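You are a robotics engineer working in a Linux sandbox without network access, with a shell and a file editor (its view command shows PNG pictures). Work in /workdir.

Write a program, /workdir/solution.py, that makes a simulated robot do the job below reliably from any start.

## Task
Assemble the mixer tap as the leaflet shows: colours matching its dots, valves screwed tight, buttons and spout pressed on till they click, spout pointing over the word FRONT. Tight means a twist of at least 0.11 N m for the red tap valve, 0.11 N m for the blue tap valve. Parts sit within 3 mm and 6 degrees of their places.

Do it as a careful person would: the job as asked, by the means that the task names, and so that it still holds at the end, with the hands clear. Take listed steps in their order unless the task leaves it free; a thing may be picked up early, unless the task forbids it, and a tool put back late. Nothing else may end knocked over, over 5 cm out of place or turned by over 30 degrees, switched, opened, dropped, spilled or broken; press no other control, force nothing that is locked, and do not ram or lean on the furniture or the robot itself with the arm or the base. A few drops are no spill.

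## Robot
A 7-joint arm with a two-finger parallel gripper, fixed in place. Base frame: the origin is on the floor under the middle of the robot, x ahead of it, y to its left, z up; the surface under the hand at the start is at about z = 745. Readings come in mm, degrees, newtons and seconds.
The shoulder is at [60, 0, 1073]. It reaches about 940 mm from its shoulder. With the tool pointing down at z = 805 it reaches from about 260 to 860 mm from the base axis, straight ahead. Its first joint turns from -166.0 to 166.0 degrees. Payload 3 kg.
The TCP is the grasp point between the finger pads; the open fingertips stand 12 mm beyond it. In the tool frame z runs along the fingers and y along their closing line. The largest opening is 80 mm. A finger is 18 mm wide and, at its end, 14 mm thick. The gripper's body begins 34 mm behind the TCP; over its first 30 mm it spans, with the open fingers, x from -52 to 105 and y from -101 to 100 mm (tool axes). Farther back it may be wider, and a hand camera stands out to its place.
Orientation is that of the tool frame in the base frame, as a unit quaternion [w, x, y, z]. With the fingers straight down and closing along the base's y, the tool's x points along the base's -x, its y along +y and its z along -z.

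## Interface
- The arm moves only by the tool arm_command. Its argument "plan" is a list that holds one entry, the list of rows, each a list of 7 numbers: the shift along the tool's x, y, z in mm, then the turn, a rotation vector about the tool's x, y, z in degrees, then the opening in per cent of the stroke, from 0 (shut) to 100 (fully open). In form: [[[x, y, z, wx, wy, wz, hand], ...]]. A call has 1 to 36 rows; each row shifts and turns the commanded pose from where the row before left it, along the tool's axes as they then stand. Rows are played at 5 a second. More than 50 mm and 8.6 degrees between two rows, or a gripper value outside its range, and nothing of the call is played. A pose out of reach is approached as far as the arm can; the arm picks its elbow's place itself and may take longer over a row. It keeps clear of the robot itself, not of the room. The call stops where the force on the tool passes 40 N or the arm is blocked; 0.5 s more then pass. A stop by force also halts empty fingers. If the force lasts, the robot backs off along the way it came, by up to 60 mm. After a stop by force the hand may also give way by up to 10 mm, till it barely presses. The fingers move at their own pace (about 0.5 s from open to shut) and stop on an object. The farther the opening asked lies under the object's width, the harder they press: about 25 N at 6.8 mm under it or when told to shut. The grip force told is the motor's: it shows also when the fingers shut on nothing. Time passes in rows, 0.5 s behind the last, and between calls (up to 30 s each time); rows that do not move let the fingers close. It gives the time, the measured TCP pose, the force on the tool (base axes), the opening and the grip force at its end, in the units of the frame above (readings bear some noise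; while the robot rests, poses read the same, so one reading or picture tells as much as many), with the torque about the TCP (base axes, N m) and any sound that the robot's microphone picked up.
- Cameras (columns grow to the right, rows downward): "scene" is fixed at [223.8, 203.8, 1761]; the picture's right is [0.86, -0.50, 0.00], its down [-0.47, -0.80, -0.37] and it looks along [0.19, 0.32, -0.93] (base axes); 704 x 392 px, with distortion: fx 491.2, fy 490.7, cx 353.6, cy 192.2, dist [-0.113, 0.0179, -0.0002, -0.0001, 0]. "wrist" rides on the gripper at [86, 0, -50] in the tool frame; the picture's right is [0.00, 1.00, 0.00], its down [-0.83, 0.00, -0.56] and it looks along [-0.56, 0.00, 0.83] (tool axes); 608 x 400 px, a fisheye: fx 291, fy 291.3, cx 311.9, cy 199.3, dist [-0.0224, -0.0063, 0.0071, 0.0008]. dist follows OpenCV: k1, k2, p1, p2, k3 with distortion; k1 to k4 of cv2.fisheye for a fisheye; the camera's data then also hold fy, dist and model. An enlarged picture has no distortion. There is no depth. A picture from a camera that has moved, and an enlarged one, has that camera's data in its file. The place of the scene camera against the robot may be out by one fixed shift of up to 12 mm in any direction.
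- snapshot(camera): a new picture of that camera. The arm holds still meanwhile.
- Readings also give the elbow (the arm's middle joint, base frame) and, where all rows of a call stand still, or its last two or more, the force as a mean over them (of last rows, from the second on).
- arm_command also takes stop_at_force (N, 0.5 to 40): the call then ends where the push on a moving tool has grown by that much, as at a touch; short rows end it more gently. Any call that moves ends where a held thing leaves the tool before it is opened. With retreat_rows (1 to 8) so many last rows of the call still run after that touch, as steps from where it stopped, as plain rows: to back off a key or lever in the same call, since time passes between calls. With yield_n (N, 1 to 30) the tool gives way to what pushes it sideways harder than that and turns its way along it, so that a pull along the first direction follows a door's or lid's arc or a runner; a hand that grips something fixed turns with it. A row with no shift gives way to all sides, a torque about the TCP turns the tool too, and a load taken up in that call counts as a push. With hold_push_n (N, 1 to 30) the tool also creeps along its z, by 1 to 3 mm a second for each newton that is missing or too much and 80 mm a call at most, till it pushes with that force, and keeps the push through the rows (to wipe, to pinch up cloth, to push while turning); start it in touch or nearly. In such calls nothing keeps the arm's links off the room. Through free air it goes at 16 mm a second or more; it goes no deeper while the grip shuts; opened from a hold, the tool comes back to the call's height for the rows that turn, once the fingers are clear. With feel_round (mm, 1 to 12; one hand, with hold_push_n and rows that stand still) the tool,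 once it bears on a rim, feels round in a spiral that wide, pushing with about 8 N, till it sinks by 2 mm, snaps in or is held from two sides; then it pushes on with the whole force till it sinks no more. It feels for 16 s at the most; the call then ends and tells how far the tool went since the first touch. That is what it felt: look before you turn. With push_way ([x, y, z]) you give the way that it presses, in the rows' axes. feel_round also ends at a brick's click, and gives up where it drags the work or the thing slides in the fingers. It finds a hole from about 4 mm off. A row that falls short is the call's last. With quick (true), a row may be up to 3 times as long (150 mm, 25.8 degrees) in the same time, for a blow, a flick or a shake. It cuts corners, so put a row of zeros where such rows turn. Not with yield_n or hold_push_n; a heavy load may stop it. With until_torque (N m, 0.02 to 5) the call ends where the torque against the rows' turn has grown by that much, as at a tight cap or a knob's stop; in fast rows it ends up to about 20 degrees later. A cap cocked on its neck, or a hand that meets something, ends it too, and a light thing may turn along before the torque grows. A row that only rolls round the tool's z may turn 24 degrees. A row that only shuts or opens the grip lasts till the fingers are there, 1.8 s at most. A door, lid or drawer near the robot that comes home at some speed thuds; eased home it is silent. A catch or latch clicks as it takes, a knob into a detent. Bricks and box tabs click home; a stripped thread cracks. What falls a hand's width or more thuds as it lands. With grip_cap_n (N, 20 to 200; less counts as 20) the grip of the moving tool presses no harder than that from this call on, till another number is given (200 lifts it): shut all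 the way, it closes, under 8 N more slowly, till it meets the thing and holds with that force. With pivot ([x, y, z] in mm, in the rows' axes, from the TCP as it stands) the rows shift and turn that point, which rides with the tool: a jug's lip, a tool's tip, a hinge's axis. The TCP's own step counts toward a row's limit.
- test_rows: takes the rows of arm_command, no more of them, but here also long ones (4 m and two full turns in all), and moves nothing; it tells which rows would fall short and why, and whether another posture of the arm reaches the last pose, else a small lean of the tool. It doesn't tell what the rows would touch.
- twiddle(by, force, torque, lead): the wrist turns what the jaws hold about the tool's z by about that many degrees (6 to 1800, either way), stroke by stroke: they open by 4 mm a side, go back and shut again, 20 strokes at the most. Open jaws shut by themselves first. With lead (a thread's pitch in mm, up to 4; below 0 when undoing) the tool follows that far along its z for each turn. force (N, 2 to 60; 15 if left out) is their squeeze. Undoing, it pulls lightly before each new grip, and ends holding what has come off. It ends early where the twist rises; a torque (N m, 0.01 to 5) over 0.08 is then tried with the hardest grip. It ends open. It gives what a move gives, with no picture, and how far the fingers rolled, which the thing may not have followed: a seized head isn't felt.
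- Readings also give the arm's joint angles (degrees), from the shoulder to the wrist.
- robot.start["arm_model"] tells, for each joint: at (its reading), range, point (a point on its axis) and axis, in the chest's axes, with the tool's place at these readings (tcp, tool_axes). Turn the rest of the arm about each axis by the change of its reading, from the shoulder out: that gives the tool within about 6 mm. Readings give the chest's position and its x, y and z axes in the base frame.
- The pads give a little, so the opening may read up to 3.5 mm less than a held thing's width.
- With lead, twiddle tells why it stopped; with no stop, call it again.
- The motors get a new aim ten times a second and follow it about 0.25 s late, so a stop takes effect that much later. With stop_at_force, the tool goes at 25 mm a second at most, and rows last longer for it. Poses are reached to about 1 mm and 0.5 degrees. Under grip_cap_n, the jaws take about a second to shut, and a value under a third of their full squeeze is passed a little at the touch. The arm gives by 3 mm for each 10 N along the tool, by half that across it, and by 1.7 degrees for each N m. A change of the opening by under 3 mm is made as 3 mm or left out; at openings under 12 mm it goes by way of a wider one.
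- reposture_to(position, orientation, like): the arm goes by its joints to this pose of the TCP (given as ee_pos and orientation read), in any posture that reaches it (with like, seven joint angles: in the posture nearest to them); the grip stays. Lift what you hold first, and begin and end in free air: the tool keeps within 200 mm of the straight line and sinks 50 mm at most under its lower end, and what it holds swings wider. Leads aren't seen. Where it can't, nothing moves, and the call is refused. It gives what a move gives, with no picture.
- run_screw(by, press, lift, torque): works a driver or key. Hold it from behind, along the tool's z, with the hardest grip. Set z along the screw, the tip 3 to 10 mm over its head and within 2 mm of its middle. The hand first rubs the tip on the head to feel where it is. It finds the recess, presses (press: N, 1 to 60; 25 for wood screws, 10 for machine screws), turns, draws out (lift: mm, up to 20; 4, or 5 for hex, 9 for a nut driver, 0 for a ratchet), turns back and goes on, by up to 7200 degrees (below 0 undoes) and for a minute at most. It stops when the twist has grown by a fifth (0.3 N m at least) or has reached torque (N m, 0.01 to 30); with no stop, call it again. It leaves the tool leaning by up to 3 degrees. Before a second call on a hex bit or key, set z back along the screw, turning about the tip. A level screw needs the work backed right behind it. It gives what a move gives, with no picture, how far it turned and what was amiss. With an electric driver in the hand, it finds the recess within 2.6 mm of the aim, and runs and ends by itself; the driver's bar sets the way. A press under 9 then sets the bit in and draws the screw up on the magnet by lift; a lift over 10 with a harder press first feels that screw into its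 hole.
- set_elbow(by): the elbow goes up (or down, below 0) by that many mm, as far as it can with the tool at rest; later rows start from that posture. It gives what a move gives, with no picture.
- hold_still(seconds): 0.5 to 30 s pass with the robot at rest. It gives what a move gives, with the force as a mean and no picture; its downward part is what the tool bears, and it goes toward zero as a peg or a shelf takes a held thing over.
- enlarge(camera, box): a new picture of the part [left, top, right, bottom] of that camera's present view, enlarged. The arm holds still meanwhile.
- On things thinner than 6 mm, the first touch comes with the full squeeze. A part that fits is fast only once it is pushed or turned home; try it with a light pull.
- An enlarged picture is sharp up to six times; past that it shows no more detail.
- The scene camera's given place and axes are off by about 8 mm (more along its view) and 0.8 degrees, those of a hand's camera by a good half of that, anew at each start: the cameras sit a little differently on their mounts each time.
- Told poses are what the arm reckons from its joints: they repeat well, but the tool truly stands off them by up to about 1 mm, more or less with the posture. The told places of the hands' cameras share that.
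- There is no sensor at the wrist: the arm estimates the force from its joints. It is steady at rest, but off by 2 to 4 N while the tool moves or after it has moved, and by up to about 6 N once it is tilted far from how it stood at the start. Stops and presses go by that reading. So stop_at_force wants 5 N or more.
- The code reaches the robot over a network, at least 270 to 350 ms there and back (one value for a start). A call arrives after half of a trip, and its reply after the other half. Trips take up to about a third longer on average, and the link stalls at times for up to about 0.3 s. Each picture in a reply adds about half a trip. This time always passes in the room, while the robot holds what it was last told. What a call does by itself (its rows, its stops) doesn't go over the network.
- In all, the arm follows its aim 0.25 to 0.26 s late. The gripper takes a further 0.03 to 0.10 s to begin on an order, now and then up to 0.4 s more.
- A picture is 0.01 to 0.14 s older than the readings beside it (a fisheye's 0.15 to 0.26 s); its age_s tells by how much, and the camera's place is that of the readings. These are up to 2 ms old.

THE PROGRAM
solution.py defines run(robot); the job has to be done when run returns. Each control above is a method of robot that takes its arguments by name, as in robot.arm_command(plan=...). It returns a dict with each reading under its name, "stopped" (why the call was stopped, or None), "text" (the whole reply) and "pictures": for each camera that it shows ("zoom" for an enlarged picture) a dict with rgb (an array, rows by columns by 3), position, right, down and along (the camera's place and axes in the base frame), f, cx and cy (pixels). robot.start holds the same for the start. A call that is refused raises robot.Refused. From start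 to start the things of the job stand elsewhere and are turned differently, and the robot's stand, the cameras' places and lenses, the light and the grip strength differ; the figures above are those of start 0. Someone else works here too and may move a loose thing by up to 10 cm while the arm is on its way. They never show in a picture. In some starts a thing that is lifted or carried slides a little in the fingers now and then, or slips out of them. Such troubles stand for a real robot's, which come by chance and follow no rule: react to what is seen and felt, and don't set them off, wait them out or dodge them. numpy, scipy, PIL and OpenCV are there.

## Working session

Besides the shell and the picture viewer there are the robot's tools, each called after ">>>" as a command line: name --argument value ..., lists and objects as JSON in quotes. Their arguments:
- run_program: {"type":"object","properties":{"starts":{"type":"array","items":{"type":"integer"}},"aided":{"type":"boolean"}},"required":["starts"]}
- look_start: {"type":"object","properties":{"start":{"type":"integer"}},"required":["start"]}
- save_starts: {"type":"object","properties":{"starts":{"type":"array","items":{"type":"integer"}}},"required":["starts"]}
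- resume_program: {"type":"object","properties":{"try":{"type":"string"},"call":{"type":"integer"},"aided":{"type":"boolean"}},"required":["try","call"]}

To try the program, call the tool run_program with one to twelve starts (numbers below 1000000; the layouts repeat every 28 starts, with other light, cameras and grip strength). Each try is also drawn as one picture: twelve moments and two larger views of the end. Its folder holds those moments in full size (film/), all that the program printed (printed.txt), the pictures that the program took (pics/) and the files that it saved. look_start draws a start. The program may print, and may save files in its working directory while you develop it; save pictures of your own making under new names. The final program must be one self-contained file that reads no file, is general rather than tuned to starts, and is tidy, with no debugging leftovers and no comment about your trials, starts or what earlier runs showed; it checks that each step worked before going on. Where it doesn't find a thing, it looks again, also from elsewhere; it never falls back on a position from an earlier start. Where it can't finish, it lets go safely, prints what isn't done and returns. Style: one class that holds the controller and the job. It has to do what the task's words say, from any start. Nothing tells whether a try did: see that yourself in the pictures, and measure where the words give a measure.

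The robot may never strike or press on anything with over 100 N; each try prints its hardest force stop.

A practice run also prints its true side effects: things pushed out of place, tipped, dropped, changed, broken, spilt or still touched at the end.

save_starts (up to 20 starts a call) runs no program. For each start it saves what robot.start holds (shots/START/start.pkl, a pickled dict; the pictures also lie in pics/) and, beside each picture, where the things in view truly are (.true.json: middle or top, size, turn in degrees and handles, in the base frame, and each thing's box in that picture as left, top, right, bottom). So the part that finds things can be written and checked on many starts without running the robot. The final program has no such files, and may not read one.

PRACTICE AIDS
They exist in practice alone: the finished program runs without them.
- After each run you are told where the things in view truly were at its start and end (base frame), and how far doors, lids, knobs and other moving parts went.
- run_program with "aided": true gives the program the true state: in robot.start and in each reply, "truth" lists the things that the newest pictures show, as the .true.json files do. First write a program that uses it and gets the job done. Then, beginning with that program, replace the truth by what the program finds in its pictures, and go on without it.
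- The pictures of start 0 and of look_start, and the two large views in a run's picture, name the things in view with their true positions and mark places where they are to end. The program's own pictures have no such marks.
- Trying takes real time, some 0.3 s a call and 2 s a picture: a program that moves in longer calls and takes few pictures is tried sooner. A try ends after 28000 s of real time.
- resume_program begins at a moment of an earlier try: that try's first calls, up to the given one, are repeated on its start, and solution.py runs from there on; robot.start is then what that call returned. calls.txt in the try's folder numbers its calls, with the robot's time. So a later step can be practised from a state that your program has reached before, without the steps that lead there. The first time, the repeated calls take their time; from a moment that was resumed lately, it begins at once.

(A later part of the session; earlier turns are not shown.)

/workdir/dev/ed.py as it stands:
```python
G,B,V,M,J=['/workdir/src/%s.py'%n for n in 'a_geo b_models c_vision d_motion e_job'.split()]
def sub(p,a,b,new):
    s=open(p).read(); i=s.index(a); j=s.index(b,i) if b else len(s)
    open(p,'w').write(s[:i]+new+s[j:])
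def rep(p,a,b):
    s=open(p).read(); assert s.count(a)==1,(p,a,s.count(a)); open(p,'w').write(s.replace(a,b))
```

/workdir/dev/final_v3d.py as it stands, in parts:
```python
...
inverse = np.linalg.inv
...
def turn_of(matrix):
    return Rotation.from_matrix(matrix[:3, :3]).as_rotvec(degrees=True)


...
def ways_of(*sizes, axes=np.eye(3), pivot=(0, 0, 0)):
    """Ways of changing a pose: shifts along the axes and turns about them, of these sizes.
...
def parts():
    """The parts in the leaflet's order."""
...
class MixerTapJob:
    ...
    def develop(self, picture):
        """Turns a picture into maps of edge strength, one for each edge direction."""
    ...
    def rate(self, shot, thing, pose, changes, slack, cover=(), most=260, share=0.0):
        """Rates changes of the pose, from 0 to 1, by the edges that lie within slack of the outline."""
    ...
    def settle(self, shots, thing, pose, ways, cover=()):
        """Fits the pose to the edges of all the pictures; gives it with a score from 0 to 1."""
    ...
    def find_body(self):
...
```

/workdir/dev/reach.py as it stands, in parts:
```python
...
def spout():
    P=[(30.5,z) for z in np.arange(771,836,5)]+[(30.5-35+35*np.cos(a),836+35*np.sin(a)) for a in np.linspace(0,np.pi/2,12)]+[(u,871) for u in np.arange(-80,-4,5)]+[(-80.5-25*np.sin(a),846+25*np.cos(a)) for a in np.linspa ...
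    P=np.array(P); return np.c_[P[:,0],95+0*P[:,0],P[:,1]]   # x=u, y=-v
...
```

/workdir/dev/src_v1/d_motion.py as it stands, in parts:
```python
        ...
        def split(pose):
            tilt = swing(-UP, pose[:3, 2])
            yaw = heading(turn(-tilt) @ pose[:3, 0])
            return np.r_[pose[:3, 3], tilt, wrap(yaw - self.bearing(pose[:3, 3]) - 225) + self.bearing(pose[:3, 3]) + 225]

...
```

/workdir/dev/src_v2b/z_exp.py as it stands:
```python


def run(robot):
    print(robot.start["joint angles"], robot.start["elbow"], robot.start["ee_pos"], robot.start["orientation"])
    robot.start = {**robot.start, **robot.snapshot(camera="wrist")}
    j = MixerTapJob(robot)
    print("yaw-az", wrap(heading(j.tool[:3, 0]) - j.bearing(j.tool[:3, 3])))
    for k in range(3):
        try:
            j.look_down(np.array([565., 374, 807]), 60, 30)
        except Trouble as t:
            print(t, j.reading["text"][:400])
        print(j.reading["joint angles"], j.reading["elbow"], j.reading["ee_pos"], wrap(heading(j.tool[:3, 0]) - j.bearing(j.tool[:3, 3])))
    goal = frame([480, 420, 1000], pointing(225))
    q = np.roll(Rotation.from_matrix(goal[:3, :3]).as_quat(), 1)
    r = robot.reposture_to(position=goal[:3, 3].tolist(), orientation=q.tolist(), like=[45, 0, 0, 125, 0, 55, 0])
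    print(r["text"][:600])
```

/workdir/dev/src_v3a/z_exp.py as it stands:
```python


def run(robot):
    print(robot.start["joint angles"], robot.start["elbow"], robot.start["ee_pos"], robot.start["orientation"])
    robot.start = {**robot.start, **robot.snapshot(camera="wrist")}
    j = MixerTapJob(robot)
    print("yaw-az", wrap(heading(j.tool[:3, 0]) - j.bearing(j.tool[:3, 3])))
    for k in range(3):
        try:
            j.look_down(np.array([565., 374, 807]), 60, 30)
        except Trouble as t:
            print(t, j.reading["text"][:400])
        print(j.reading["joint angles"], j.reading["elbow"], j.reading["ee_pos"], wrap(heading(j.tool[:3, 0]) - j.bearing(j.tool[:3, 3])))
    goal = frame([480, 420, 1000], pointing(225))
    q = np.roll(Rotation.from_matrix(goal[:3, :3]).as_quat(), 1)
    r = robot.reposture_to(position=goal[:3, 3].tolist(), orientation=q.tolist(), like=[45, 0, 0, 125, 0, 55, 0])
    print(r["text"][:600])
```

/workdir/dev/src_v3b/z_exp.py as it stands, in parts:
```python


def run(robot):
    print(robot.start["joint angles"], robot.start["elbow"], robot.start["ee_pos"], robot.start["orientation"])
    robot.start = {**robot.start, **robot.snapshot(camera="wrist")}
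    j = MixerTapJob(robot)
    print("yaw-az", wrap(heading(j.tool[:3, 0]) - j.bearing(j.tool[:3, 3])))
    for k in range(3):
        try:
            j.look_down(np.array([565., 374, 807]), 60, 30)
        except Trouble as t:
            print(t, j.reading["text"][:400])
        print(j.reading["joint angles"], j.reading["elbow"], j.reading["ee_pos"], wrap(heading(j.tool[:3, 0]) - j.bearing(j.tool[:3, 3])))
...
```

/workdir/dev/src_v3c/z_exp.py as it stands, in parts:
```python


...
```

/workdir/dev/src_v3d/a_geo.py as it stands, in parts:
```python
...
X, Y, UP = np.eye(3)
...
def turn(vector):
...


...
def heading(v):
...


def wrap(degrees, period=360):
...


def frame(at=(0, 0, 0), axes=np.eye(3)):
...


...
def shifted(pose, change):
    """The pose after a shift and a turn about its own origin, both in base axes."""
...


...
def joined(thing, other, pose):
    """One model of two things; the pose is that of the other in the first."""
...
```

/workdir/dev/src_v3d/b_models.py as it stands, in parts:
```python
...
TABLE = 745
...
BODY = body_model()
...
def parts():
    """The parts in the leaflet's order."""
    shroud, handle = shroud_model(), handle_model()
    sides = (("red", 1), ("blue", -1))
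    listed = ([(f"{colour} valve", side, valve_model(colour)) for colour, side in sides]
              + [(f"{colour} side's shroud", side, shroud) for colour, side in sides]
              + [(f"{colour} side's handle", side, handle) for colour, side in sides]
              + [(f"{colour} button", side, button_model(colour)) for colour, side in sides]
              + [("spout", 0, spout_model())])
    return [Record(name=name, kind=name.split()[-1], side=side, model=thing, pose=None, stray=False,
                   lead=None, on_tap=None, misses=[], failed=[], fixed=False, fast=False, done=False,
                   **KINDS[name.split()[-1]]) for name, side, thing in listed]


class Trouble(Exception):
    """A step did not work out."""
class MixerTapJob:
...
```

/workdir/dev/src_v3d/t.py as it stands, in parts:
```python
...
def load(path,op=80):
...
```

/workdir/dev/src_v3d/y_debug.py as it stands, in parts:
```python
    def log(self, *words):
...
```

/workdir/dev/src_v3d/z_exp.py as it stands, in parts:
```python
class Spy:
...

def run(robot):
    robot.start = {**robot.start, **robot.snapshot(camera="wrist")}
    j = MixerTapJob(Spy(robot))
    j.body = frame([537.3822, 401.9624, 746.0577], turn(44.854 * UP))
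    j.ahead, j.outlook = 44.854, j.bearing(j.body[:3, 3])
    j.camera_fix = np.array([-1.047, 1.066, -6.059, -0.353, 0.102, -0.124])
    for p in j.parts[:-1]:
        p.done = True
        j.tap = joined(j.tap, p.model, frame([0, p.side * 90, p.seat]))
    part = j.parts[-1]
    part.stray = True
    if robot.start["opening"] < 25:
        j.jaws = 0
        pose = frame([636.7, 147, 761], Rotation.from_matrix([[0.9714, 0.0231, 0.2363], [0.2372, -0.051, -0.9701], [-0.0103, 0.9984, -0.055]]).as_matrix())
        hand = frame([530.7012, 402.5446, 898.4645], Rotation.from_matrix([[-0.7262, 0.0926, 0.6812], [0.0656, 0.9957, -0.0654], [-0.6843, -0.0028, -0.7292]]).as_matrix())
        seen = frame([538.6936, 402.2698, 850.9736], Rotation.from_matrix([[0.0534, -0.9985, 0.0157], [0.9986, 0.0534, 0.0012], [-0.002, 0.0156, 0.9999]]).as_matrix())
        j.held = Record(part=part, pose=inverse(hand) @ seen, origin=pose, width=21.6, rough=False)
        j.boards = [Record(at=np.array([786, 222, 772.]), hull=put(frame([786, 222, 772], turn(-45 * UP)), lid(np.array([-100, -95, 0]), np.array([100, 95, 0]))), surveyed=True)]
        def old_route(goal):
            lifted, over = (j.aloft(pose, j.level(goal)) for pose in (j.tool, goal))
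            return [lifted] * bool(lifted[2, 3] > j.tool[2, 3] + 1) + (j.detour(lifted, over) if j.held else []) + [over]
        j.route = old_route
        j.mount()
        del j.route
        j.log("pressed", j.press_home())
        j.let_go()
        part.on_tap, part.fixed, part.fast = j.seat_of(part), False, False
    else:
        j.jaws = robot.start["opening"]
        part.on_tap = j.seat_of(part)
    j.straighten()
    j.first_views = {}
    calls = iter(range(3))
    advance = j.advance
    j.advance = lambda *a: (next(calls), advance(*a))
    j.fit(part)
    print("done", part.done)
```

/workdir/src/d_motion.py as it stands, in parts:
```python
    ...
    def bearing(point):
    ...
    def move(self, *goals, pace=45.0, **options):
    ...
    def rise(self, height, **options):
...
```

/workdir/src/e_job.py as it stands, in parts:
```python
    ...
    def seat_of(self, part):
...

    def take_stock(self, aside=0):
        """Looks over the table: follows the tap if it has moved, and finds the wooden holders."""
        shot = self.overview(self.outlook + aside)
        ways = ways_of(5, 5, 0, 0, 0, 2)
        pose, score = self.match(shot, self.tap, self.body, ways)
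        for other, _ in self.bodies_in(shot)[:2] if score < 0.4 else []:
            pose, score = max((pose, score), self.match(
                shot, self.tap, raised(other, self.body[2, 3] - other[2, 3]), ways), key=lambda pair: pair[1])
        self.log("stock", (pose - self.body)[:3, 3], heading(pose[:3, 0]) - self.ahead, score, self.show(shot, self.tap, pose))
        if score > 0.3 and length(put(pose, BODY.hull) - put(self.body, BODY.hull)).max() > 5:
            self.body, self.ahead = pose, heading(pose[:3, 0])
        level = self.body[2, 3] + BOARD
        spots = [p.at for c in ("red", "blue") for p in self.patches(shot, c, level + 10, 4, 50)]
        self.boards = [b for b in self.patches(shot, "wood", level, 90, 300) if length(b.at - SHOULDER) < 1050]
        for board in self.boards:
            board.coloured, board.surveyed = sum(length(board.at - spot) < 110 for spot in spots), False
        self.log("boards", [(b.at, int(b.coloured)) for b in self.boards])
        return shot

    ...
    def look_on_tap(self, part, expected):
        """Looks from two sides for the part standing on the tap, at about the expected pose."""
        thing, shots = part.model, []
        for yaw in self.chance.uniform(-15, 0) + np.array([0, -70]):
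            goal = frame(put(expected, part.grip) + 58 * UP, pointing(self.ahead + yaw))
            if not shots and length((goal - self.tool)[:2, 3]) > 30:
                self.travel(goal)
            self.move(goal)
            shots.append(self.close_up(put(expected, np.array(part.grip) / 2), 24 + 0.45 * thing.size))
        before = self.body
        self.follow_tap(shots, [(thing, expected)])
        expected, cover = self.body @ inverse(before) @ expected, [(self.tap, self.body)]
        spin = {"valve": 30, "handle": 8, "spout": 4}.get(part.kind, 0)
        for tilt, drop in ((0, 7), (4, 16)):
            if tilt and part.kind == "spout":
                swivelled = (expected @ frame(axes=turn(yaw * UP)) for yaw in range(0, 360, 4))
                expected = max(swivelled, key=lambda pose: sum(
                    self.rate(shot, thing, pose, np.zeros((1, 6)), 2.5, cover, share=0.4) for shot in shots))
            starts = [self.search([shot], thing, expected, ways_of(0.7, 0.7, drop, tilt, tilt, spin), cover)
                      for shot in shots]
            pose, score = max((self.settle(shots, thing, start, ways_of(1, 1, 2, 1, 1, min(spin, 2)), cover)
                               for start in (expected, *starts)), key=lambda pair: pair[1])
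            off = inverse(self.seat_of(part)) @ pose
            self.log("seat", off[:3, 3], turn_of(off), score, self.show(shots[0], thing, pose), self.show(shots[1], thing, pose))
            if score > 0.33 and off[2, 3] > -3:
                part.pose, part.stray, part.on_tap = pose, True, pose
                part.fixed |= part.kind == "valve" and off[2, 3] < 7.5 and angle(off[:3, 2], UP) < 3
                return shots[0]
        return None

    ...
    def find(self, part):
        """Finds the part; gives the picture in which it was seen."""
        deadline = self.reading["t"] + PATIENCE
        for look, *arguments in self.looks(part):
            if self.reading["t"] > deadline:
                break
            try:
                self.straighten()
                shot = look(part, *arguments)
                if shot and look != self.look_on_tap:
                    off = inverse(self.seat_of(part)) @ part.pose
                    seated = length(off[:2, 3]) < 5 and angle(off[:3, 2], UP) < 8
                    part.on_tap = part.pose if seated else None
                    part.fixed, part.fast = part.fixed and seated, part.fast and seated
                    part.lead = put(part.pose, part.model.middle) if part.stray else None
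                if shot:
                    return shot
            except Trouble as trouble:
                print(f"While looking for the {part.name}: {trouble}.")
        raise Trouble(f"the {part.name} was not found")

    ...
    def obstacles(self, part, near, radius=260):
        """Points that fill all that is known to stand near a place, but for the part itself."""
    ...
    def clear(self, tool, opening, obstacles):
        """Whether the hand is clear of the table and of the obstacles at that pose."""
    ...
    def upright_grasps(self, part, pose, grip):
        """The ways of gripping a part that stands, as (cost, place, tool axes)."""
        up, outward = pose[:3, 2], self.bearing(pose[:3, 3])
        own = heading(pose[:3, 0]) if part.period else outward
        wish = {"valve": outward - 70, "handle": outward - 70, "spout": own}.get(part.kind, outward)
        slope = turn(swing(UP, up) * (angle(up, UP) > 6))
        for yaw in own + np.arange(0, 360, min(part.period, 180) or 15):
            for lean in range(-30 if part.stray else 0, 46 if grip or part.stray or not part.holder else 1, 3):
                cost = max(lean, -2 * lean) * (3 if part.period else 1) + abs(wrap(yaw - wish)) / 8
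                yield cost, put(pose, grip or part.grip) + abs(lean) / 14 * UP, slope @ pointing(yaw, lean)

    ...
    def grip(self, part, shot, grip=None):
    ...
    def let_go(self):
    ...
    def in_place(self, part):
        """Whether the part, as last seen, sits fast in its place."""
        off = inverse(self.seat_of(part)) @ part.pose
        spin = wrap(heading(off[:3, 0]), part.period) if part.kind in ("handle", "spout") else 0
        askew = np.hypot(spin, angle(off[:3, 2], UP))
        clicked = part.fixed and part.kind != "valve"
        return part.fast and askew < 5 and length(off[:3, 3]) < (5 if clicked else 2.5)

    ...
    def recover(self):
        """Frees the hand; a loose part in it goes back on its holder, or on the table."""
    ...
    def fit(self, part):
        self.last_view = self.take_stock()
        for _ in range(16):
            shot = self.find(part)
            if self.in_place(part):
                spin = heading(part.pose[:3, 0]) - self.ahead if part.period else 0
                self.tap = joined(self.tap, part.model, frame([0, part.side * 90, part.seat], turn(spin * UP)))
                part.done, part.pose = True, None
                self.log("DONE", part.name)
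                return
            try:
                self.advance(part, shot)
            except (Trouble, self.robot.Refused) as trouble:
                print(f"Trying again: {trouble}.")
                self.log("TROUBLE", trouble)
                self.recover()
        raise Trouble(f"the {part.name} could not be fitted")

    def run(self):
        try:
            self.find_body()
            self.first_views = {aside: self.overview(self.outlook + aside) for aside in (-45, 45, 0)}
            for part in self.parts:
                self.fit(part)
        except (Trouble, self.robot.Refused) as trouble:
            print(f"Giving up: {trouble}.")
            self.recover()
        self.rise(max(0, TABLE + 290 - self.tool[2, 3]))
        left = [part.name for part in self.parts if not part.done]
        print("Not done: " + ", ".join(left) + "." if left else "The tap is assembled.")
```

```bash
cd /workdir; cat > dev/e1.py <<'E'
exec(open('/workdir/dev/ed.py').read())
rep(B,'''                   lead=None, on_tap=None, misses=[], failed=[], fixed=False, fast=False, done=False,
''','''                   lead=None, on_tap=None, misses=[], failed=[], fixed=False, fast=False, done=False, spin=0,
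''')
rep(J,'''        spin = {"valve": 30, "handle": 8, "spout": 4}.get(part.kind, 0)
''','''        spin = {"valve": 30, "handle": 45 if part.fixed else 8, "spout": 4}.get(part.kind, 0)
''')
rep(J,'''        for yaw in own + np.arange(0, 360, min(part.period, 180) or 15):
            for lean in range(-30''','''        yaws = own + np.arange(0, 360, min(part.period, 180) or 15)
        if part.kind == "handle" and part.fixed:
            yaws = [self.ahead + 90 * part.side + self.twist(part, pose)]
        for yaw in yaws:
            for lean in range(-30''')
rep(J,'''    def take_stock(self, aside=0):
''','''    def twist(self, part, pose):
        """How far the part at that pose is turned from the way it has to stand."""
        return wrap(heading(pose[:3, 0]) - self.ahead, part.period) if part.period else 0

    def mark(self, part, done):
        """Notes whether the part is fitted, and brings the tap's model up to date."""
        part.done, part.spin, part.pose = done, done and self.twist(part, part.pose), None
        self.tap = BODY
        for p in self.parts:
            if p.done:
                self.tap = joined(self.tap, p.model, frame([0, p.side * 90, p.seat], turn(p.spin * UP)))

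    def take_stock(self, aside=0):
''')
rep(J,'''        spin = wrap(heading(off[:3, 0]), part.period) if part.kind in ("handle", "spout") else 0
''','''        spin = self.twist(part, part.pose) if part.kind in ("handle", "spout") else 0
''')
rep(J,'''                spin = heading(part.pose[:3, 0]) - self.ahead if part.period else 0
                self.tap = joined(self.tap, part.model, frame([0, part.side * 90, part.seat], turn(spin * UP)))
                part.done, part.pose = True, None
                self.log("DONE", part.name)
                return
''','''                self.log("DONE", part.name)
                return self.mark(part, True)
''')
rep(J,'''    def run(self):
''','''    def turn_back(self, part, shot):
        """Turns a handle square to the body where it sits, with the hand's camera away from the spout."""
        self.grip(part, shot)
        goal = shifted(self.tool, np.r_[0, 0, 0, -self.twist(part, self.held.origin) * UP])
        if self.clear(goal, self.held.width, self.obstacles(part, goal[:3, 3])):
            self.move(goal, until_torque=0.1)
            self.log("turned", self.reading["stopped"], self.reading["torque"], self.reading["force"])
        self.let_go()

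    def review(self, part):
        """Looks again at a handle under its button, since a later step may have turned it."""
        self.mark(part, False)
        part.fixed = True
        for _ in range(5):
            self.jaws = 60.0
            try:
                shot = self.look_on_tap(part, self.seat_of(part))
                if shot and self.in_place(part):
                    self.log("REVIEWED", part.name)
                    return self.mark(part, True)
                self.turn_back(part, shot) if shot else self.take_stock()
            except (Trouble, self.robot.Refused) as trouble:
                print(f"Trying again: {trouble}.")
                self.recover()
        raise Trouble(f"the {part.name} is not seen to sit square")

    def run(self):
''')
rep(J,'''                self.fit(part)
        except''','''                self.fit(part)
            for handle in (part for part in self.parts if part.kind == "handle"):
                self.review(handle)
        except''')
E
python3 dev/e1.py; cat runs/034_start127/pics/005_zoom.json | head -c 900; echo; cat runs/034_start127/pics/002_wrist.json | head -c 900; echo; tail -5 runs/034_start127/calls.txt; ls runs/034_start127/pics | head -24 | tr '\n' ' '
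```

```text
{"position": [648.8, -64.3, 1048.0], "right": [-0.0007, 1.0, -0.0031], "down": [0.8284, 0.0024, 0.5601], "along": [0.5601, -0.0022, -0.8284], "f": 428.7, "cx": 304.9, "cy": 181.4, "age_s": 0.158}
{"position": [456.4, 76.4, 1138.2], "right": [-0.1887, 0.982, -0.0025], "down": [0.8133, 0.1577, 0.5602], "along": [0.5504, 0.1037, -0.8285], "f": 291.0, "cx": 311.9, "cy": 199.3, "fy": 291.3, "dist": [-0.0224, -0.0063, 0.0071, 0.0008], "model": "fisheye", "age_s": 0.182}
276 838.8 s arm_command
277 839.1 s enlarge
278 842.4 s arm_command
279 842.7 s enlarge
280 849.8 s arm_command
000_scene.json 000_scene.png 000_wrist.json 000_wrist.png 002_wrist.json 002_wrist.png 005_zoom.json 005_zoom.png 006_zoom.json 006_zoom.png 008_zoom.json 008_zoom.png 011_zoom.json 011_zoom.png 014_zoom.json 014_zoom.png 016_zoom.json 016_zoom.png 019_zoom.json 019_zoom.png 022_wrist.json 022_wrist.png 026_wrist.json 026_wrist.png 
```

```bash
cd /workdir; cp src/z_exp.py dev/z_exp_old.py; cat > dev/recal.py <<'E'
import sys, glob, json, numpy as np
from PIL import Image
ns={}; exec(open('/workdir/dev/final_v3d.py').read(),ns)
run=sys.argv[1]
def pic(f):
    d=json.load(open(f[:-4]+'.json')); d['rgb']=np.array(Image.open(f).convert('RGB')); return d
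files=[f for f in sorted(glob.glob(run+'/pics/*.png')) if 'scene' not in f]
class R:
    Refused=RuntimeError
    start=dict(t=0,ee_pos=[397.5,394.2,1035.3],orientation=[0,0,1,0],opening=79.9,text='',pictures={'wrist':pic(files[0])},**{'joint angles':[0,0,0,120,0,55,0]})
    k=0; op=80
    def arm_command(s,plan,**k): s.op=plan[0][-1][6]*0.8; return dict(stopped=None,text='',opening=s.op)
    def snapshot(s,camera): s.k+=1; return dict(stopped=None,text='',pictures={'wrist':pic(files[s.k])})
    def enlarge(s,**k): s.k+=1; return dict(stopped=None,text='',pictures={'zoom':pic(files[s.k])})
j=ns['MixerTapJob'](R()); j.find_body()
print(j.body[:3,3].round(3).tolist(), j.ahead, j.camera_fix.round(3).tolist(), j.white.tolist())
E
python3 dev/recal.py runs/034_start127
```

```text
[714.115, -145.496, 745.198] -0.014233484927204833 [4.827, 5.321, 13.199, 0.592, 0.188, -0.188] [1.0214285850524902, 1.0071429014205933, 0.9714285731315613]
```

```bash
cd /workdir; python3 - <<'E'
s=open('dev/z_exp_old.py').read()
s=s[:s.index('def run(robot):')]+'''def run(robot):
    robot.start = {**robot.start, **robot.snapshot(camera="wrist")}
    j = MixerTapJob(Spy(robot))
    j.body = frame([714.115, -145.496, 745.198], turn(-0.014 * UP))
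    j.ahead, j.outlook = -0.014, j.bearing(j.body[:3, 3])
    j.camera_fix = np.array([4.827, 5.321, 13.199, 0.592, 0.188, -0.188])
    j.white = np.float32([1.0214, 1.0071, 0.9714])
    for p in j.parts:
        p.pose = p.on_tap = j.seat_of(p)
        p.fast = p.stray = True
        j.mark(p, True)
    j.take_stock()
    handles = [p for p in j.parts if p.kind == "handle"]
    for by, p in zip(ANGLES, handles):
        j.review(p)
        j.mark(p, False)
        shot = j.look_on_tap(p, j.seat_of(p))
        j.grip(p, shot)
        j.move(shifted(j.tool, np.r_[0, 0, 0, by * UP]), until_torque=0.1)
        j.log("SPOILED", j.reading["stopped"], j.reading["torque"], j.reading["text"])
        j.let_go()
        p.pose = j.seat_of(p)
        j.mark(p, True)
    for p in handles:
        j.review(p)
    j.rise(max(0, TABLE + 290 - j.tool[2, 3]))
    print("done", [p.done for p in handles])


ANGLES = (20, -12)
'''
open('src/z_exp.py','w').write(s)
E
./mk.sh z_exp
```

```text
(no output)
```

>>> resume_program --try "034_start127" --call 280

```text
start 127: the program crashed; ended at 1085 s after 77 calls; force stops 0; side effects: none; picture: runs/035_start127/film.png
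truly, at the start (base frame, mm): tap shroud middle [743.0, 229.0, 784.0], turned -81.0 degrees; cross handle middle [700.0, -460.0, 781.0], turned -90.0 degrees; tap shroud middle [730.0, 308.0, 784.0], turned -81.0 degrees; cross handle middle [795.0, -460.0, 781.0], turned -90.0 degrees; red tap valve middle [679.0, 219.0, 788.0], turned -81.0 degrees; red index button middle [790.0, 318.0, 778.0], turned -81.0 degrees; blue tap valve middle [666.0, 298.0, 788.0], turned -81.0 degrees; blue index button middle [803.0, 239.0, 778.0], turned -81.0 degrees; tap spout middle [759.0, -365.0, 819.0], turned -90.0 degrees; tap body middle [715.0, -145.0, 780.0], turned -90.0 degrees; valve holder middle [732.0, 268.0, 758.0], turned -81.0 degrees
truly, at the end (base frame, mm): tap shroud middle [714.0, -55.0, 820.0], turned -100.0 degrees; cross handle middle [715.0, -55.0, 842.0], turned 20.0 degrees; tap shroud middle [714.0, -235.0, 820.0], turned -105.0 degrees; cross handle middle [715.0, -235.0, 842.0], turned -13.0 degrees; red index button middle [715.0, -55.0, 858.0], turned -105.0 degrees; blue index button middle [715.0, -235.0, 858.0], turned -100.0 degrees; tap spout middle [649.0, -145.0, 862.0], turned -90.0 degrees; tap body middle [715.0, -145.0, 780.0], turned -90.0 degrees
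truly, parts that move: vice handle turns from 0 (shut) to 4900 (open) degrees: 0 at the start, 0 to 0 on the way, 0 at the end; vice jaw slides from -2 (shut) to 55 (open) mm: -2 at the start, -2 to -2 on the way, -2 at the end
Traceback (most recent call last):
  File "solution.py", line 1658, in run
    j.review(p)
    ~~~~~~~~^^^
  File "solution.py", line 1573, in review
    raise Trouble(f"the {part.name} is not seen to sit square")
<run_path>.Trouble: the red side's handle is not seen to sit square
```

```bash
cd /workdir; ls runs/035_start127 | head -60 | tr '\n' ' '; grep -v '^       \.\.' runs/035_start127/log.txt | cut -c1-260
```

```text
calls.txt film film.png log.txt pics printed.txt solution.py v001.jpg v001.pkl v002.jpg v002.pkl v003.jpg v003.pkl v004.jpg v004.pkl v005.jpg v005.pkl v006.jpg v006.pkl v007.jpg v007.pkl v008.jpg v008.pkl v009.jpg v009.pkl v010.jpg v010.pkl v011.jpg v011.pkl v012.jpg v012.pkl v013.jpg v013.pkl v014.jpg v014.pkl v015.jpg v015.pkl v016.jpg v016.pkl v017.jpg v017.pkl v018.jpg v018.pkl v019.jpg v019.pkl v020.jpg v020.pkl v021.jpg v021.pkl v022.jpg v022.pkl v023.jpg v023.pkl v024.jpg v024.pkl v025.jpg v025.pkl v026.jpg v026.pkl v027.jpg  855.3 stock [-2.15, -0.41, 0.0] -0.37 0.44 v001
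 855.3 boards [[[740.07, -399.21, 771.2], 0], [[727.41, 265.53, 771.2], 0]]
 871.3 target [-0.09, -0.14, 0.0] 0.55 v002
 871.3 seat [-0.22, 0.07, 0.54] [-1.01, 0.06, -0.27] 0.46 v003 v004
 871.3 REVIEWED red side's handle
 882.7 target [0.14, 0.24, 0.0] 0.49 v005
 882.7 seat [-0.38, 0.37, 0.08] [-0.44, -0.09, 0.09] 0.5 v006 v007
 882.7 test every row is in reach
 898.2 near [-0.08, -1.42, -0.86] 0.39 v008
 898.2 both [714.17, -55.21, 834.79] -0.13 [-0.01, 0.01, 1.0] 0.37
 898.2 test every row is in reach
 904.9 width 57.3 lean 0.0 yaw 89.88 
 906.7 SPOILED None [-0.04, 0.04, 0.28] t: 906.7
ee_pos: [714.9, -55.2, 847.3]
orientation: [0.002, 0.573, 0.82, 0.0]
force: [0.9, -0.2, -0.1]
torque: [-0.04, 0.04, 0.28]
opening: 57.3
grip_force: 35.1
joint angles: [11.0, 36.7, -17.2, 102.3, 14.8, 42.9, 55.9]
elbow: [312.0, 24.0, 1278.9]
joints allow a turn about the tool's z of: [80.0, -300.0]
chest position: [0.0, -0.1, 1072.9]
chest axes: [[1.0, 0.0, 0.0], [0.0, 1.0, 0.0], [0.0, 0.0, 1.0]]
 922.0 target [-0.13, -0.07, 0.0] 0.48 v009
 922.0 seat [-0.39, -0.3, 0.47] [-0.8, -0.13, -0.55] 0.48 v010 v011
 922.0 REVIEWED blue side's handle
 933.9 target [0.08, 0.05, 0.0] 0.46 v012
 933.9 seat [-0.43, -0.03, 0.11] [-0.38, -0.47, -0.62] 0.51 v013 v014
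 933.9 test every row is in reach
 945.5 near [0.29, 1.25, -1.28] 0.43 v015
 945.5 both [713.59, -235.51, 834.45] -0.71 [-0.0, 0.01, 1.0] 0.39
 945.5 test every row is in reach
 952.1 width 57.3 lean 0.0 yaw -90.69 
 953.4 SPOILED None [0.13, -0.04, 0.12] t: 953.4
ee_pos: [714.3, -235.9, 847.7]
orientation: [0.002, -0.625, 0.78, -0.001]
force: [1.1, 0.1, -1.7]
torque: [0.13, -0.04, 0.12]
opening: 57.3
grip_force: 35.3
joint angles: [-16.7, 41.2, -3.7, 92.0, 3.5, 46.7, -99.3]
elbow: [317.0, -83.0, 1255.9]
joints allow a turn about the tool's z of: [240.0, -130.0]
chest position: [0.0, -0.1, 1072.9]
chest axes: [[1.0, 0.0, 0.0], [0.0, 1.0, 0.0], [0.0, 0.0, 1.0]]
 965.0 target [-0.22, -0.19, 0.0] 0.46 v016
 965.0 seat [-2.72, 1.98, -4.04] [2.22, -0.41, 19.73] 0.32 v017 v018
 965.0 seat [0.78, 4.35, -6.2] [-0.78, -3.12, 18.25] 0.3 v019 v020
 976.3 stock [-1.92, 0.36, 0.0] -0.35 0.43 v021
 976.3 boards [[[739.83, -399.31, 771.2], 0], [[726.83, 265.17, 771.2], 0]]
 991.0 target [0.03, 0.13, 0.0] 0.51 v022
 991.0 seat [0.03, -0.81, 0.07] [-3.66, -0.13, 0.6] 0.29 v023 v024
 991.0 seat [0.03, -0.81, 0.07] [-3.66, -0.13, 0.6] 0.29 v025 v026
1002.7 stock [-2.59, -0.15, 0.0] -0.44 0.42 v027
1002.7 boards [[[739.3, -399.23, 771.2], 0], [[726.51, 264.89, 771.2], 0]]
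1017.7 target [0.07, -0.11, 0.0] 0.52 v028
1017.7 seat [0.29, 4.43, -5.16] [1.37, -1.75, 18.92] 0.28 v029 v030
1017.7 seat [0.47, 0.02, 0.63] [-0.71, -0.78, -0.31] 0.27 v031 v032
1031.2 stock [-2.6, -0.11, 0.0] -0.32 0.42 v033
1031.2 boards [[[740.8, -399.67, 771.2], 0], [[727.23, 264.95, 771.2], 0]]
1046.3 target [-0.04, 0.08, 0.0] 0.49 v034
1046.3 seat [0.06, 4.06, -4.86] [0.6, -1.67, 18.99] 0.28 v035 v036
1046.3 seat [-0.3, 5.6, -7.63] [-0.01, -2.0, 19.21] 0.28 v037 v038
1057.8 stock [-2.23, 0.4, 0.0] -0.31 0.41 v039
1057.8 boards [[[739.34, -398.55, 771.2], 0], [[726.6, 265.06, 771.2], 0]]
1072.9 target [-0.0, -0.11, 0.0] 0.52 v040
1072.9 seat [-2.96, 1.39, -4.77] [1.48, -0.55, 19.68] 0.3 v041 v042
1072.9 seat [0.54, 0.07, 0.51] [-0.69, -1.18, 0.86] 0.28 v043 v044
1084.5 body [[[744.89, -147.63, 751.49], 0.14], [[731.03, -148.98, 740.84], 0.29], [[722.86, -144.53, 747.11], 0.19], [[712.77, -145.54, 743.97], 0.41]]
1084.5 stock [-2.07, 0.2, 0.0] -0.13 0.4 v045
1084.5 boards [[[739.65, -399.16, 771.2], 0], [[726.99, 265.69, 771.2], 0]]
```

```bash
cd /workdir; cp dev/final_v3d.py solution.py; R=runs/035_start127; python3 mont.py pics/rev.png 3 1 $R/v003.jpg $R/v004.jpg $R/v017.jpg $R/v018.jpg $R/v023.jpg $R/v024.jpg; cat > dev/rev.py <<'E'
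import pickle, sys, numpy as np, cv2
src=''.join(open('/workdir/src/%s.py'%f).read() for f in 'a_geo b_models c_vision d_motion e_job'.split())
exec(src)
R='/workdir/runs/035_start127/'
j=MixerTapJob.__new__(MixerTapJob); j.chance=np.random.default_rng(1); j.parts=parts()
def load(n):
    d=pickle.load(open(R+'v%03d.pkl'%n,'rb')); s=d['shot']
    j.reading={'opening':s['opening']}; j.camera_fix,j.white,j.body=d['fix'],d['white'],d['body']; j.ahead=heading(j.body[:3,0])
    pic=dict(rgb=cv2.imdecode(s['rgb'],1),position=s['told'][:3,3],right=s['told'][:3,0],down=s['told'][:3,1],along=s['told'][:3,2],f=s['f'],cx=s['centre'][0],cy=s['centre'][1])
    return j.develop(pic)
np.set_printoptions(precision=2,suppress=True,linewidth=200)
for n,side in ((3,1),(10,-1),(17,1),(23,1),(29,1),(35,1),(41,1)):
    shots=[load(n),load(n+1)]
    for p in j.parts:
        p.pose=j.seat_of(p); j.mark(p,True)
    part=next(p for p in j.parts if p.kind=='handle' and p.side==side); j.mark(part,False)
    thing,cover,expected=part.model,[(j.tap,j.body)],j.seat_of(part)
    for slack in (2.5,1,0.5):
        sc=np.array([sum(j.rate(s,thing,expected@frame(axes=turn(y*UP)),np.zeros((1,6)),slack,cover,share=0.4) for s in shots)[0] for y in range(-44,45,4)])
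        print(n,slack,range(-44,45,4)[sc.argmax()],sc)
    e=expected@frame(axes=turn(range(-44,45,4)[sc.argmax()]*UP))
    pose,score=j.settle(shots,thing,e,ways_of(1,1,2,1,1,2),cover); off=inverse(expected)@pose
    print('   ->',off[:3,3],turn_of(off),round(score,2))
E
time python3 dev/rev.py
```

```text
3 2.5 0 [0.97 0.97 1.   1.05 1.08 1.1  1.13 1.17 1.21 1.28 1.38 1.43 1.38 1.3  1.23 1.2  1.16 1.14 1.13 1.11 1.07 1.01 0.97]
3 1 0 [0.72 0.72 0.75 0.81 0.84 0.84 0.85 0.9  0.92 0.94 1.09 1.23 1.09 0.97 0.94 0.91 0.89 0.85 0.89 0.88 0.81 0.76 0.72]
3 0.5 0 [0.49 0.49 0.52 0.58 0.58 0.58 0.58 0.65 0.62 0.64 0.77 0.97 0.76 0.64 0.66 0.63 0.61 0.59 0.63 0.64 0.55 0.52 0.5 ]
   -> [-0.22  0.07  0.54] [-1.01  0.06 -0.27] 0.46
10 2.5 0 [0.98 1.   1.03 1.08 1.1  1.11 1.13 1.17 1.21 1.27 1.37 1.4  1.33 1.24 1.17 1.12 1.09 1.08 1.07 1.05 1.01 0.99 0.98]
10 1 0 [0.76 0.76 0.8  0.86 0.87 0.86 0.87 0.92 0.94 0.96 1.12 1.22 1.06 0.94 0.91 0.87 0.83 0.83 0.86 0.83 0.79 0.77 0.76]
10 0.5 0 [0.55 0.55 0.58 0.63 0.63 0.63 0.64 0.68 0.68 0.68 0.8  0.97 0.77 0.66 0.67 0.63 0.58 0.6  0.64 0.61 0.57 0.56 0.55]
   -> [-0.39 -0.3   0.47] [-0.8  -0.13 -0.55] 0.48
17 2.5 20 [1.07 1.03 1.   0.98 0.97 0.97 0.99 1.03 1.06 1.08 1.1  1.12 1.17 1.21 1.28 1.38 1.46 1.42 1.33 1.26 1.21 1.14 1.09]
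17 1 20 [0.82 0.81 0.77 0.75 0.75 0.74 0.74 0.8  0.84 0.84 0.83 0.83 0.9  0.93 0.96 1.08 1.28 1.17 1.   0.99 0.96 0.89 0.84]
17 0.5 20 [0.6  0.6  0.55 0.54 0.54 0.53 0.5  0.57 0.61 0.6  0.58 0.58 0.66 0.68 0.67 0.74 1.05 0.85 0.69 0.75 0.71 0.65 0.61]
   -> [0.11 0.4  0.09] [-0.32 -0.25 20.39] 0.5
23 2.5 20 [1.08 1.06 1.03 1.   0.97 0.98 1.   1.03 1.06 1.09 1.11 1.15 1.18 1.22 1.3  1.42 1.49 1.47 1.37 1.26 1.19 1.13 1.09]
23 1 20 [0.85 0.84 0.79 0.76 0.74 0.74 0.76 0.79 0.81 0.82 0.84 0.88 0.93 0.94 0.96 1.13 1.34 1.23 1.05 0.97 0.94 0.87 0.84]
23 0.5 20 [0.63 0.64 0.58 0.56 0.53 0.52 0.55 0.57 0.61 0.59 0.6  0.63 0.7  0.67 0.68 0.81 1.14 0.9  0.74 0.72 0.71 0.64 0.62]
   -> [0.12 0.17 0.08] [-0.87 -0.22 20.56] 0.53
29 2.5 20 [1.09 1.05 1.01 0.99 0.98 0.97 0.99 1.03 1.08 1.1  1.12 1.14 1.18 1.23 1.29 1.39 1.46 1.42 1.34 1.26 1.21 1.15 1.11]
29 1 20 [0.84 0.83 0.78 0.75 0.75 0.74 0.74 0.79 0.86 0.86 0.83 0.86 0.92 0.94 0.96 1.09 1.29 1.17 1.01 0.99 0.95 0.91 0.86]
29 0.5 20 [0.63 0.63 0.55 0.54 0.55 0.53 0.53 0.57 0.64 0.63 0.58 0.63 0.68 0.68 0.68 0.75 1.07 0.85 0.71 0.76 0.71 0.69 0.63]
   -> [0.12 0.17 0.2 ] [-0.76 -0.17 20.69] 0.5
35 2.5 20 [1.09 1.06 1.02 0.99 0.98 0.97 0.98 1.02 1.06 1.1  1.12 1.14 1.17 1.21 1.28 1.38 1.45 1.42 1.32 1.25 1.19 1.15 1.11]
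35 1 20 [0.86 0.84 0.79 0.75 0.75 0.75 0.74 0.78 0.85 0.87 0.85 0.87 0.92 0.93 0.96 1.09 1.28 1.17 1.   0.98 0.95 0.9  0.88]
35 0.5 20 [0.63 0.63 0.58 0.56 0.55 0.56 0.54 0.56 0.65 0.64 0.6  0.62 0.68 0.69 0.69 0.77 1.07 0.87 0.72 0.74 0.73 0.68 0.66]
   -> [0.06 0.16 0.  ] [-0.95  0.08 20.62] 0.5
41 2.5 20 [1.08 1.04 1.   0.97 0.96 0.96 0.98 1.02 1.08 1.1  1.11 1.13 1.17 1.22 1.29 1.39 1.46 1.43 1.34 1.26 1.21 1.15 1.1 ]
41 1 20 [0.84 0.82 0.77 0.74 0.74 0.74 0.73 0.78 0.86 0.85 0.83 0.85 0.91 0.94 0.97 1.09 1.29 1.18 1.02 0.99 0.95 0.91 0.86]
41 0.5 20 [0.62 0.63 0.56 0.56 0.55 0.54 0.52 0.56 0.64 0.62 0.58 0.61 0.68 0.7  0.7  0.76 1.08 0.86 0.72 0.74 0.71 0.7  0.62]
   -> [0.12 0.19 0.18] [-0.7  -0.24 20.66] 0.51
real	0m28.855s
user	0m28.610s
sys	0m0.347s
```

View /workdir/pics/rev.png

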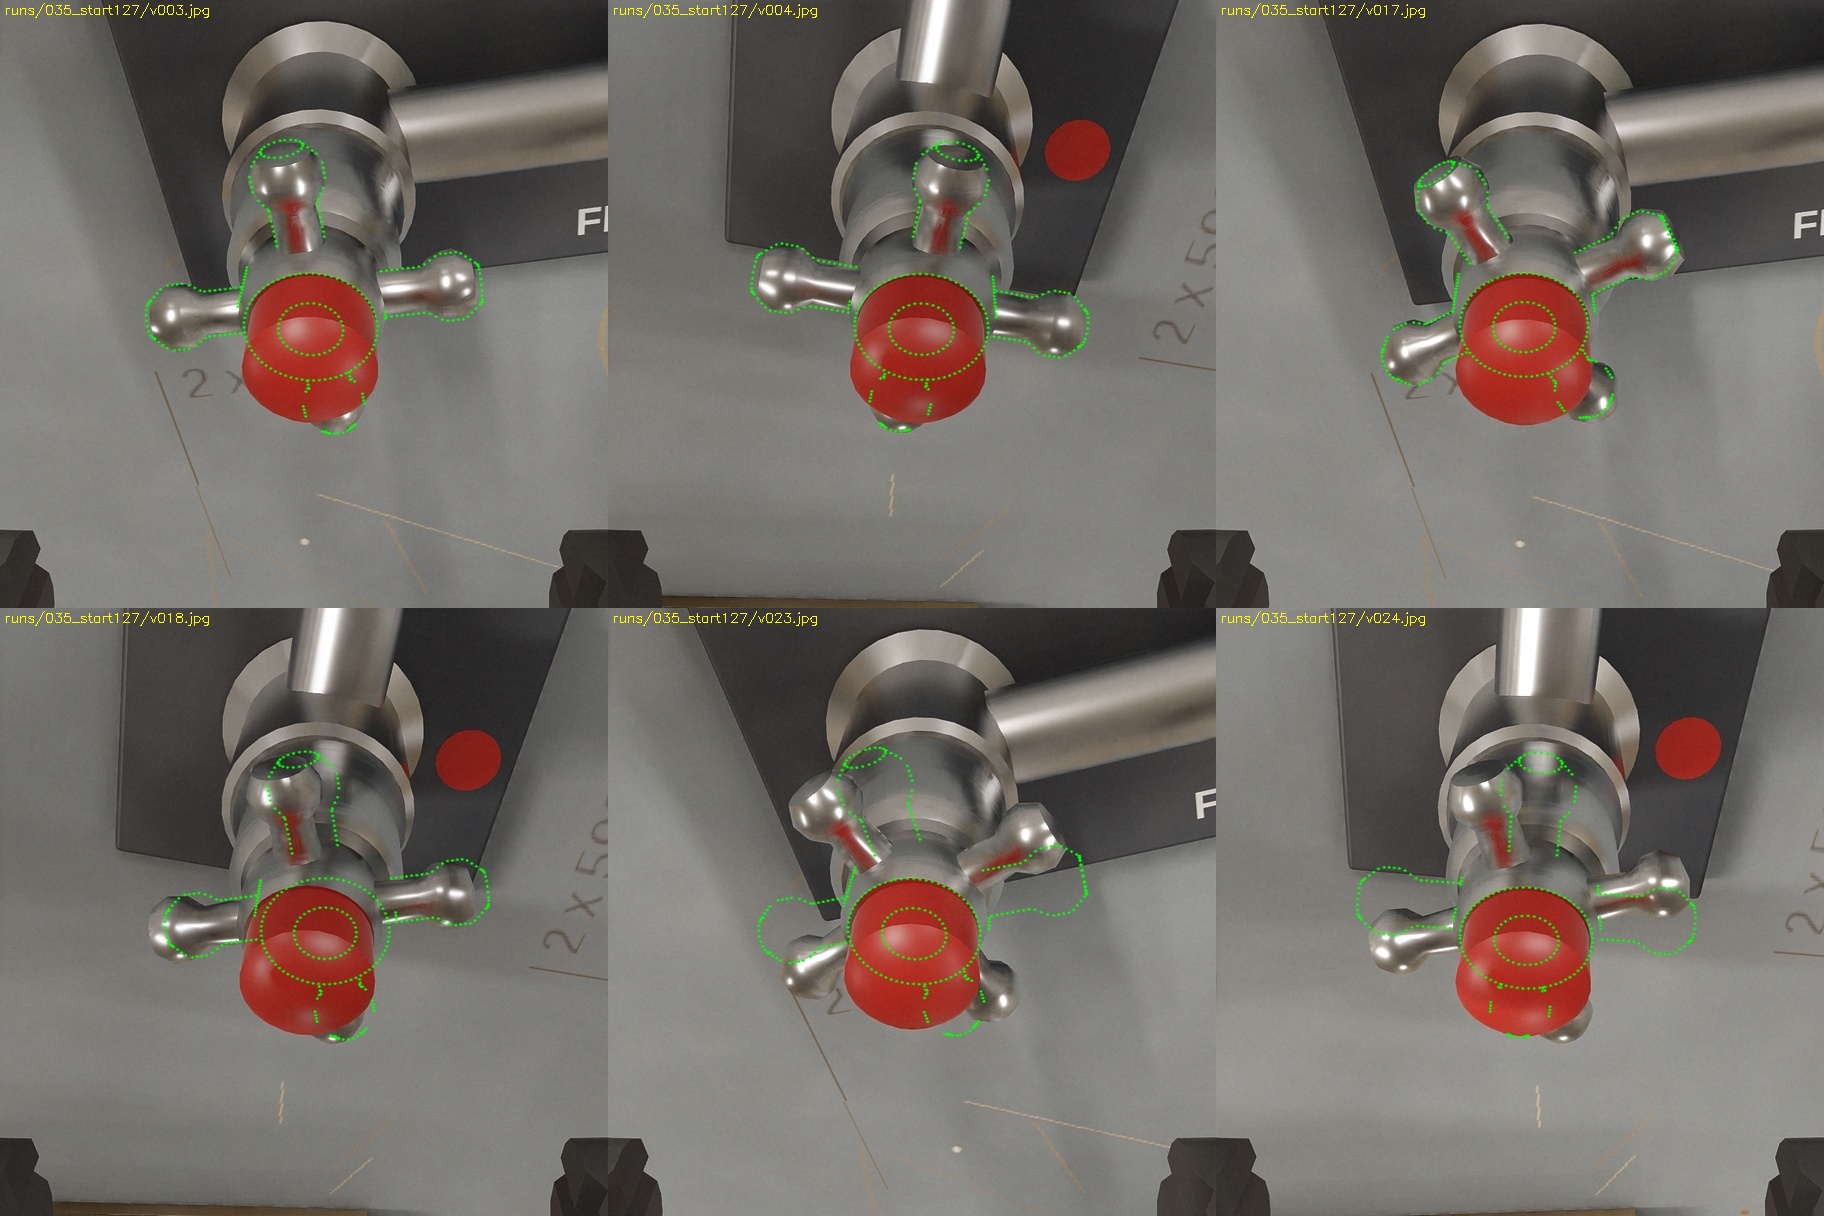

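```bash
cd /workdir; cat > dev/e2.py <<'E'
exec(open('/workdir/dev/ed.py').read())
rep(J,'"handle": 45 if part.fixed else 8,','"handle": 8,')
rep(J,'''            if tilt and part.kind == "spout":
                swivelled = (expected @ frame(axes=turn(yaw * UP)) for yaw in range(0, 360, 4))
''','''            if part.kind == "handle" and part.fixed or part.kind == "spout" and tilt:
                swivelled = (expected @ frame(axes=turn(yaw * UP)) for yaw in np.arange(0, part.period, 3))
''')
rep(J,'np.arange(0, part.period, 3)','range(0, part.period, 4)')
rep(J,'''        part.done, part.spin, part.pose = done, done and self.twist(part, part.pose), None
''','''        part.done, part.spin, part.pose = done, self.twist(part, part.pose) if done else 0, None
''')
rep(J,'''                self.turn_back(part, shot) if shot else self.take_stock()
''','''                if shot:
                    self.turn_back(part, shot)
                else:
                    self.take_stock()
''')
s=open('/workdir/src/z_exp.py').read()
a=s.index('    for by, p in zip(ANGLES'); b=s.index('    j.rise(max(0, TABLE + 290')
s=s[:a]+'''    for by, p in zip(ANGLES, handles):
        j.mark(p, False)
        p.fixed, j.jaws = True, 60.0
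        shot = j.look_on_tap(p, j.seat_of(p))
        j.grip(p, shot)
        j.move(shifted(j.tool, np.r_[0, 0, 0, by * UP]), until_torque=0.1)
        j.log("SPOILED", j.reading["stopped"], j.reading["torque"])
        j.let_go()
        p.pose = j.seat_of(p)
        j.mark(p, True)
    for p in handles:
        try:
            j.review(p)
        except Trouble as t:
            print(t)
'''+s[b:]
s=s.replace('ANGLES = (20, -12)','ANGLES = (27, -12)')
open('/workdir/src/z_exp.py','w').write(s)
E
python3 dev/e2.py && ./mk.sh z_exp
```

```text
(no output)
```

>>> resume_program --try "034_start127" --call 280

```text
start 127: the program ran to its end; ended at 1107 s after 100 calls; force stops 0; side effects: none; picture: runs/036_start127/film.png
truly, at the start (base frame, mm): tap shroud middle [743.0, 229.0, 784.0], turned -81.0 degrees; cross handle middle [700.0, -460.0, 781.0], turned -90.0 degrees; tap shroud middle [730.0, 308.0, 784.0], turned -81.0 degrees; cross handle middle [795.0, -460.0, 781.0], turned -90.0 degrees; red tap valve middle [679.0, 219.0, 788.0], turned -81.0 degrees; red index button middle [790.0, 318.0, 778.0], turned -81.0 degrees; blue tap valve middle [666.0, 298.0, 788.0], turned -81.0 degrees; blue index button middle [803.0, 239.0, 778.0], turned -81.0 degrees; tap spout middle [759.0, -365.0, 819.0], turned -90.0 degrees; tap body middle [715.0, -145.0, 780.0], turned -90.0 degrees; valve holder middle [732.0, 268.0, 758.0], turned -81.0 degrees
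truly, at the end (base frame, mm): tap shroud middle [714.0, -55.0, 820.0], turned -100.0 degrees; cross handle middle [715.0, -55.0, 842.0], turned 0.0 degrees; tap shroud middle [714.0, -235.0, 820.0], turned -105.0 degrees; cross handle middle [714.0, -235.0, 842.0], turned 0.0 degrees; red index button middle [715.0, -55.0, 858.0], turned -105.0 degrees; blue index button middle [715.0, -235.0, 858.0], turned -100.0 degrees; tap spout middle [649.0, -145.0, 862.0], turned -90.0 degrees; tap body middle [715.0, -145.0, 780.0], turned -90.0 degrees; spout holder middle [743.0, -401.0, 781.0], turned -101.0 degrees; mixer tap leaflet middle [983.0, -119.0, 878.0], turned -93.0 degrees
done [True, True]
```

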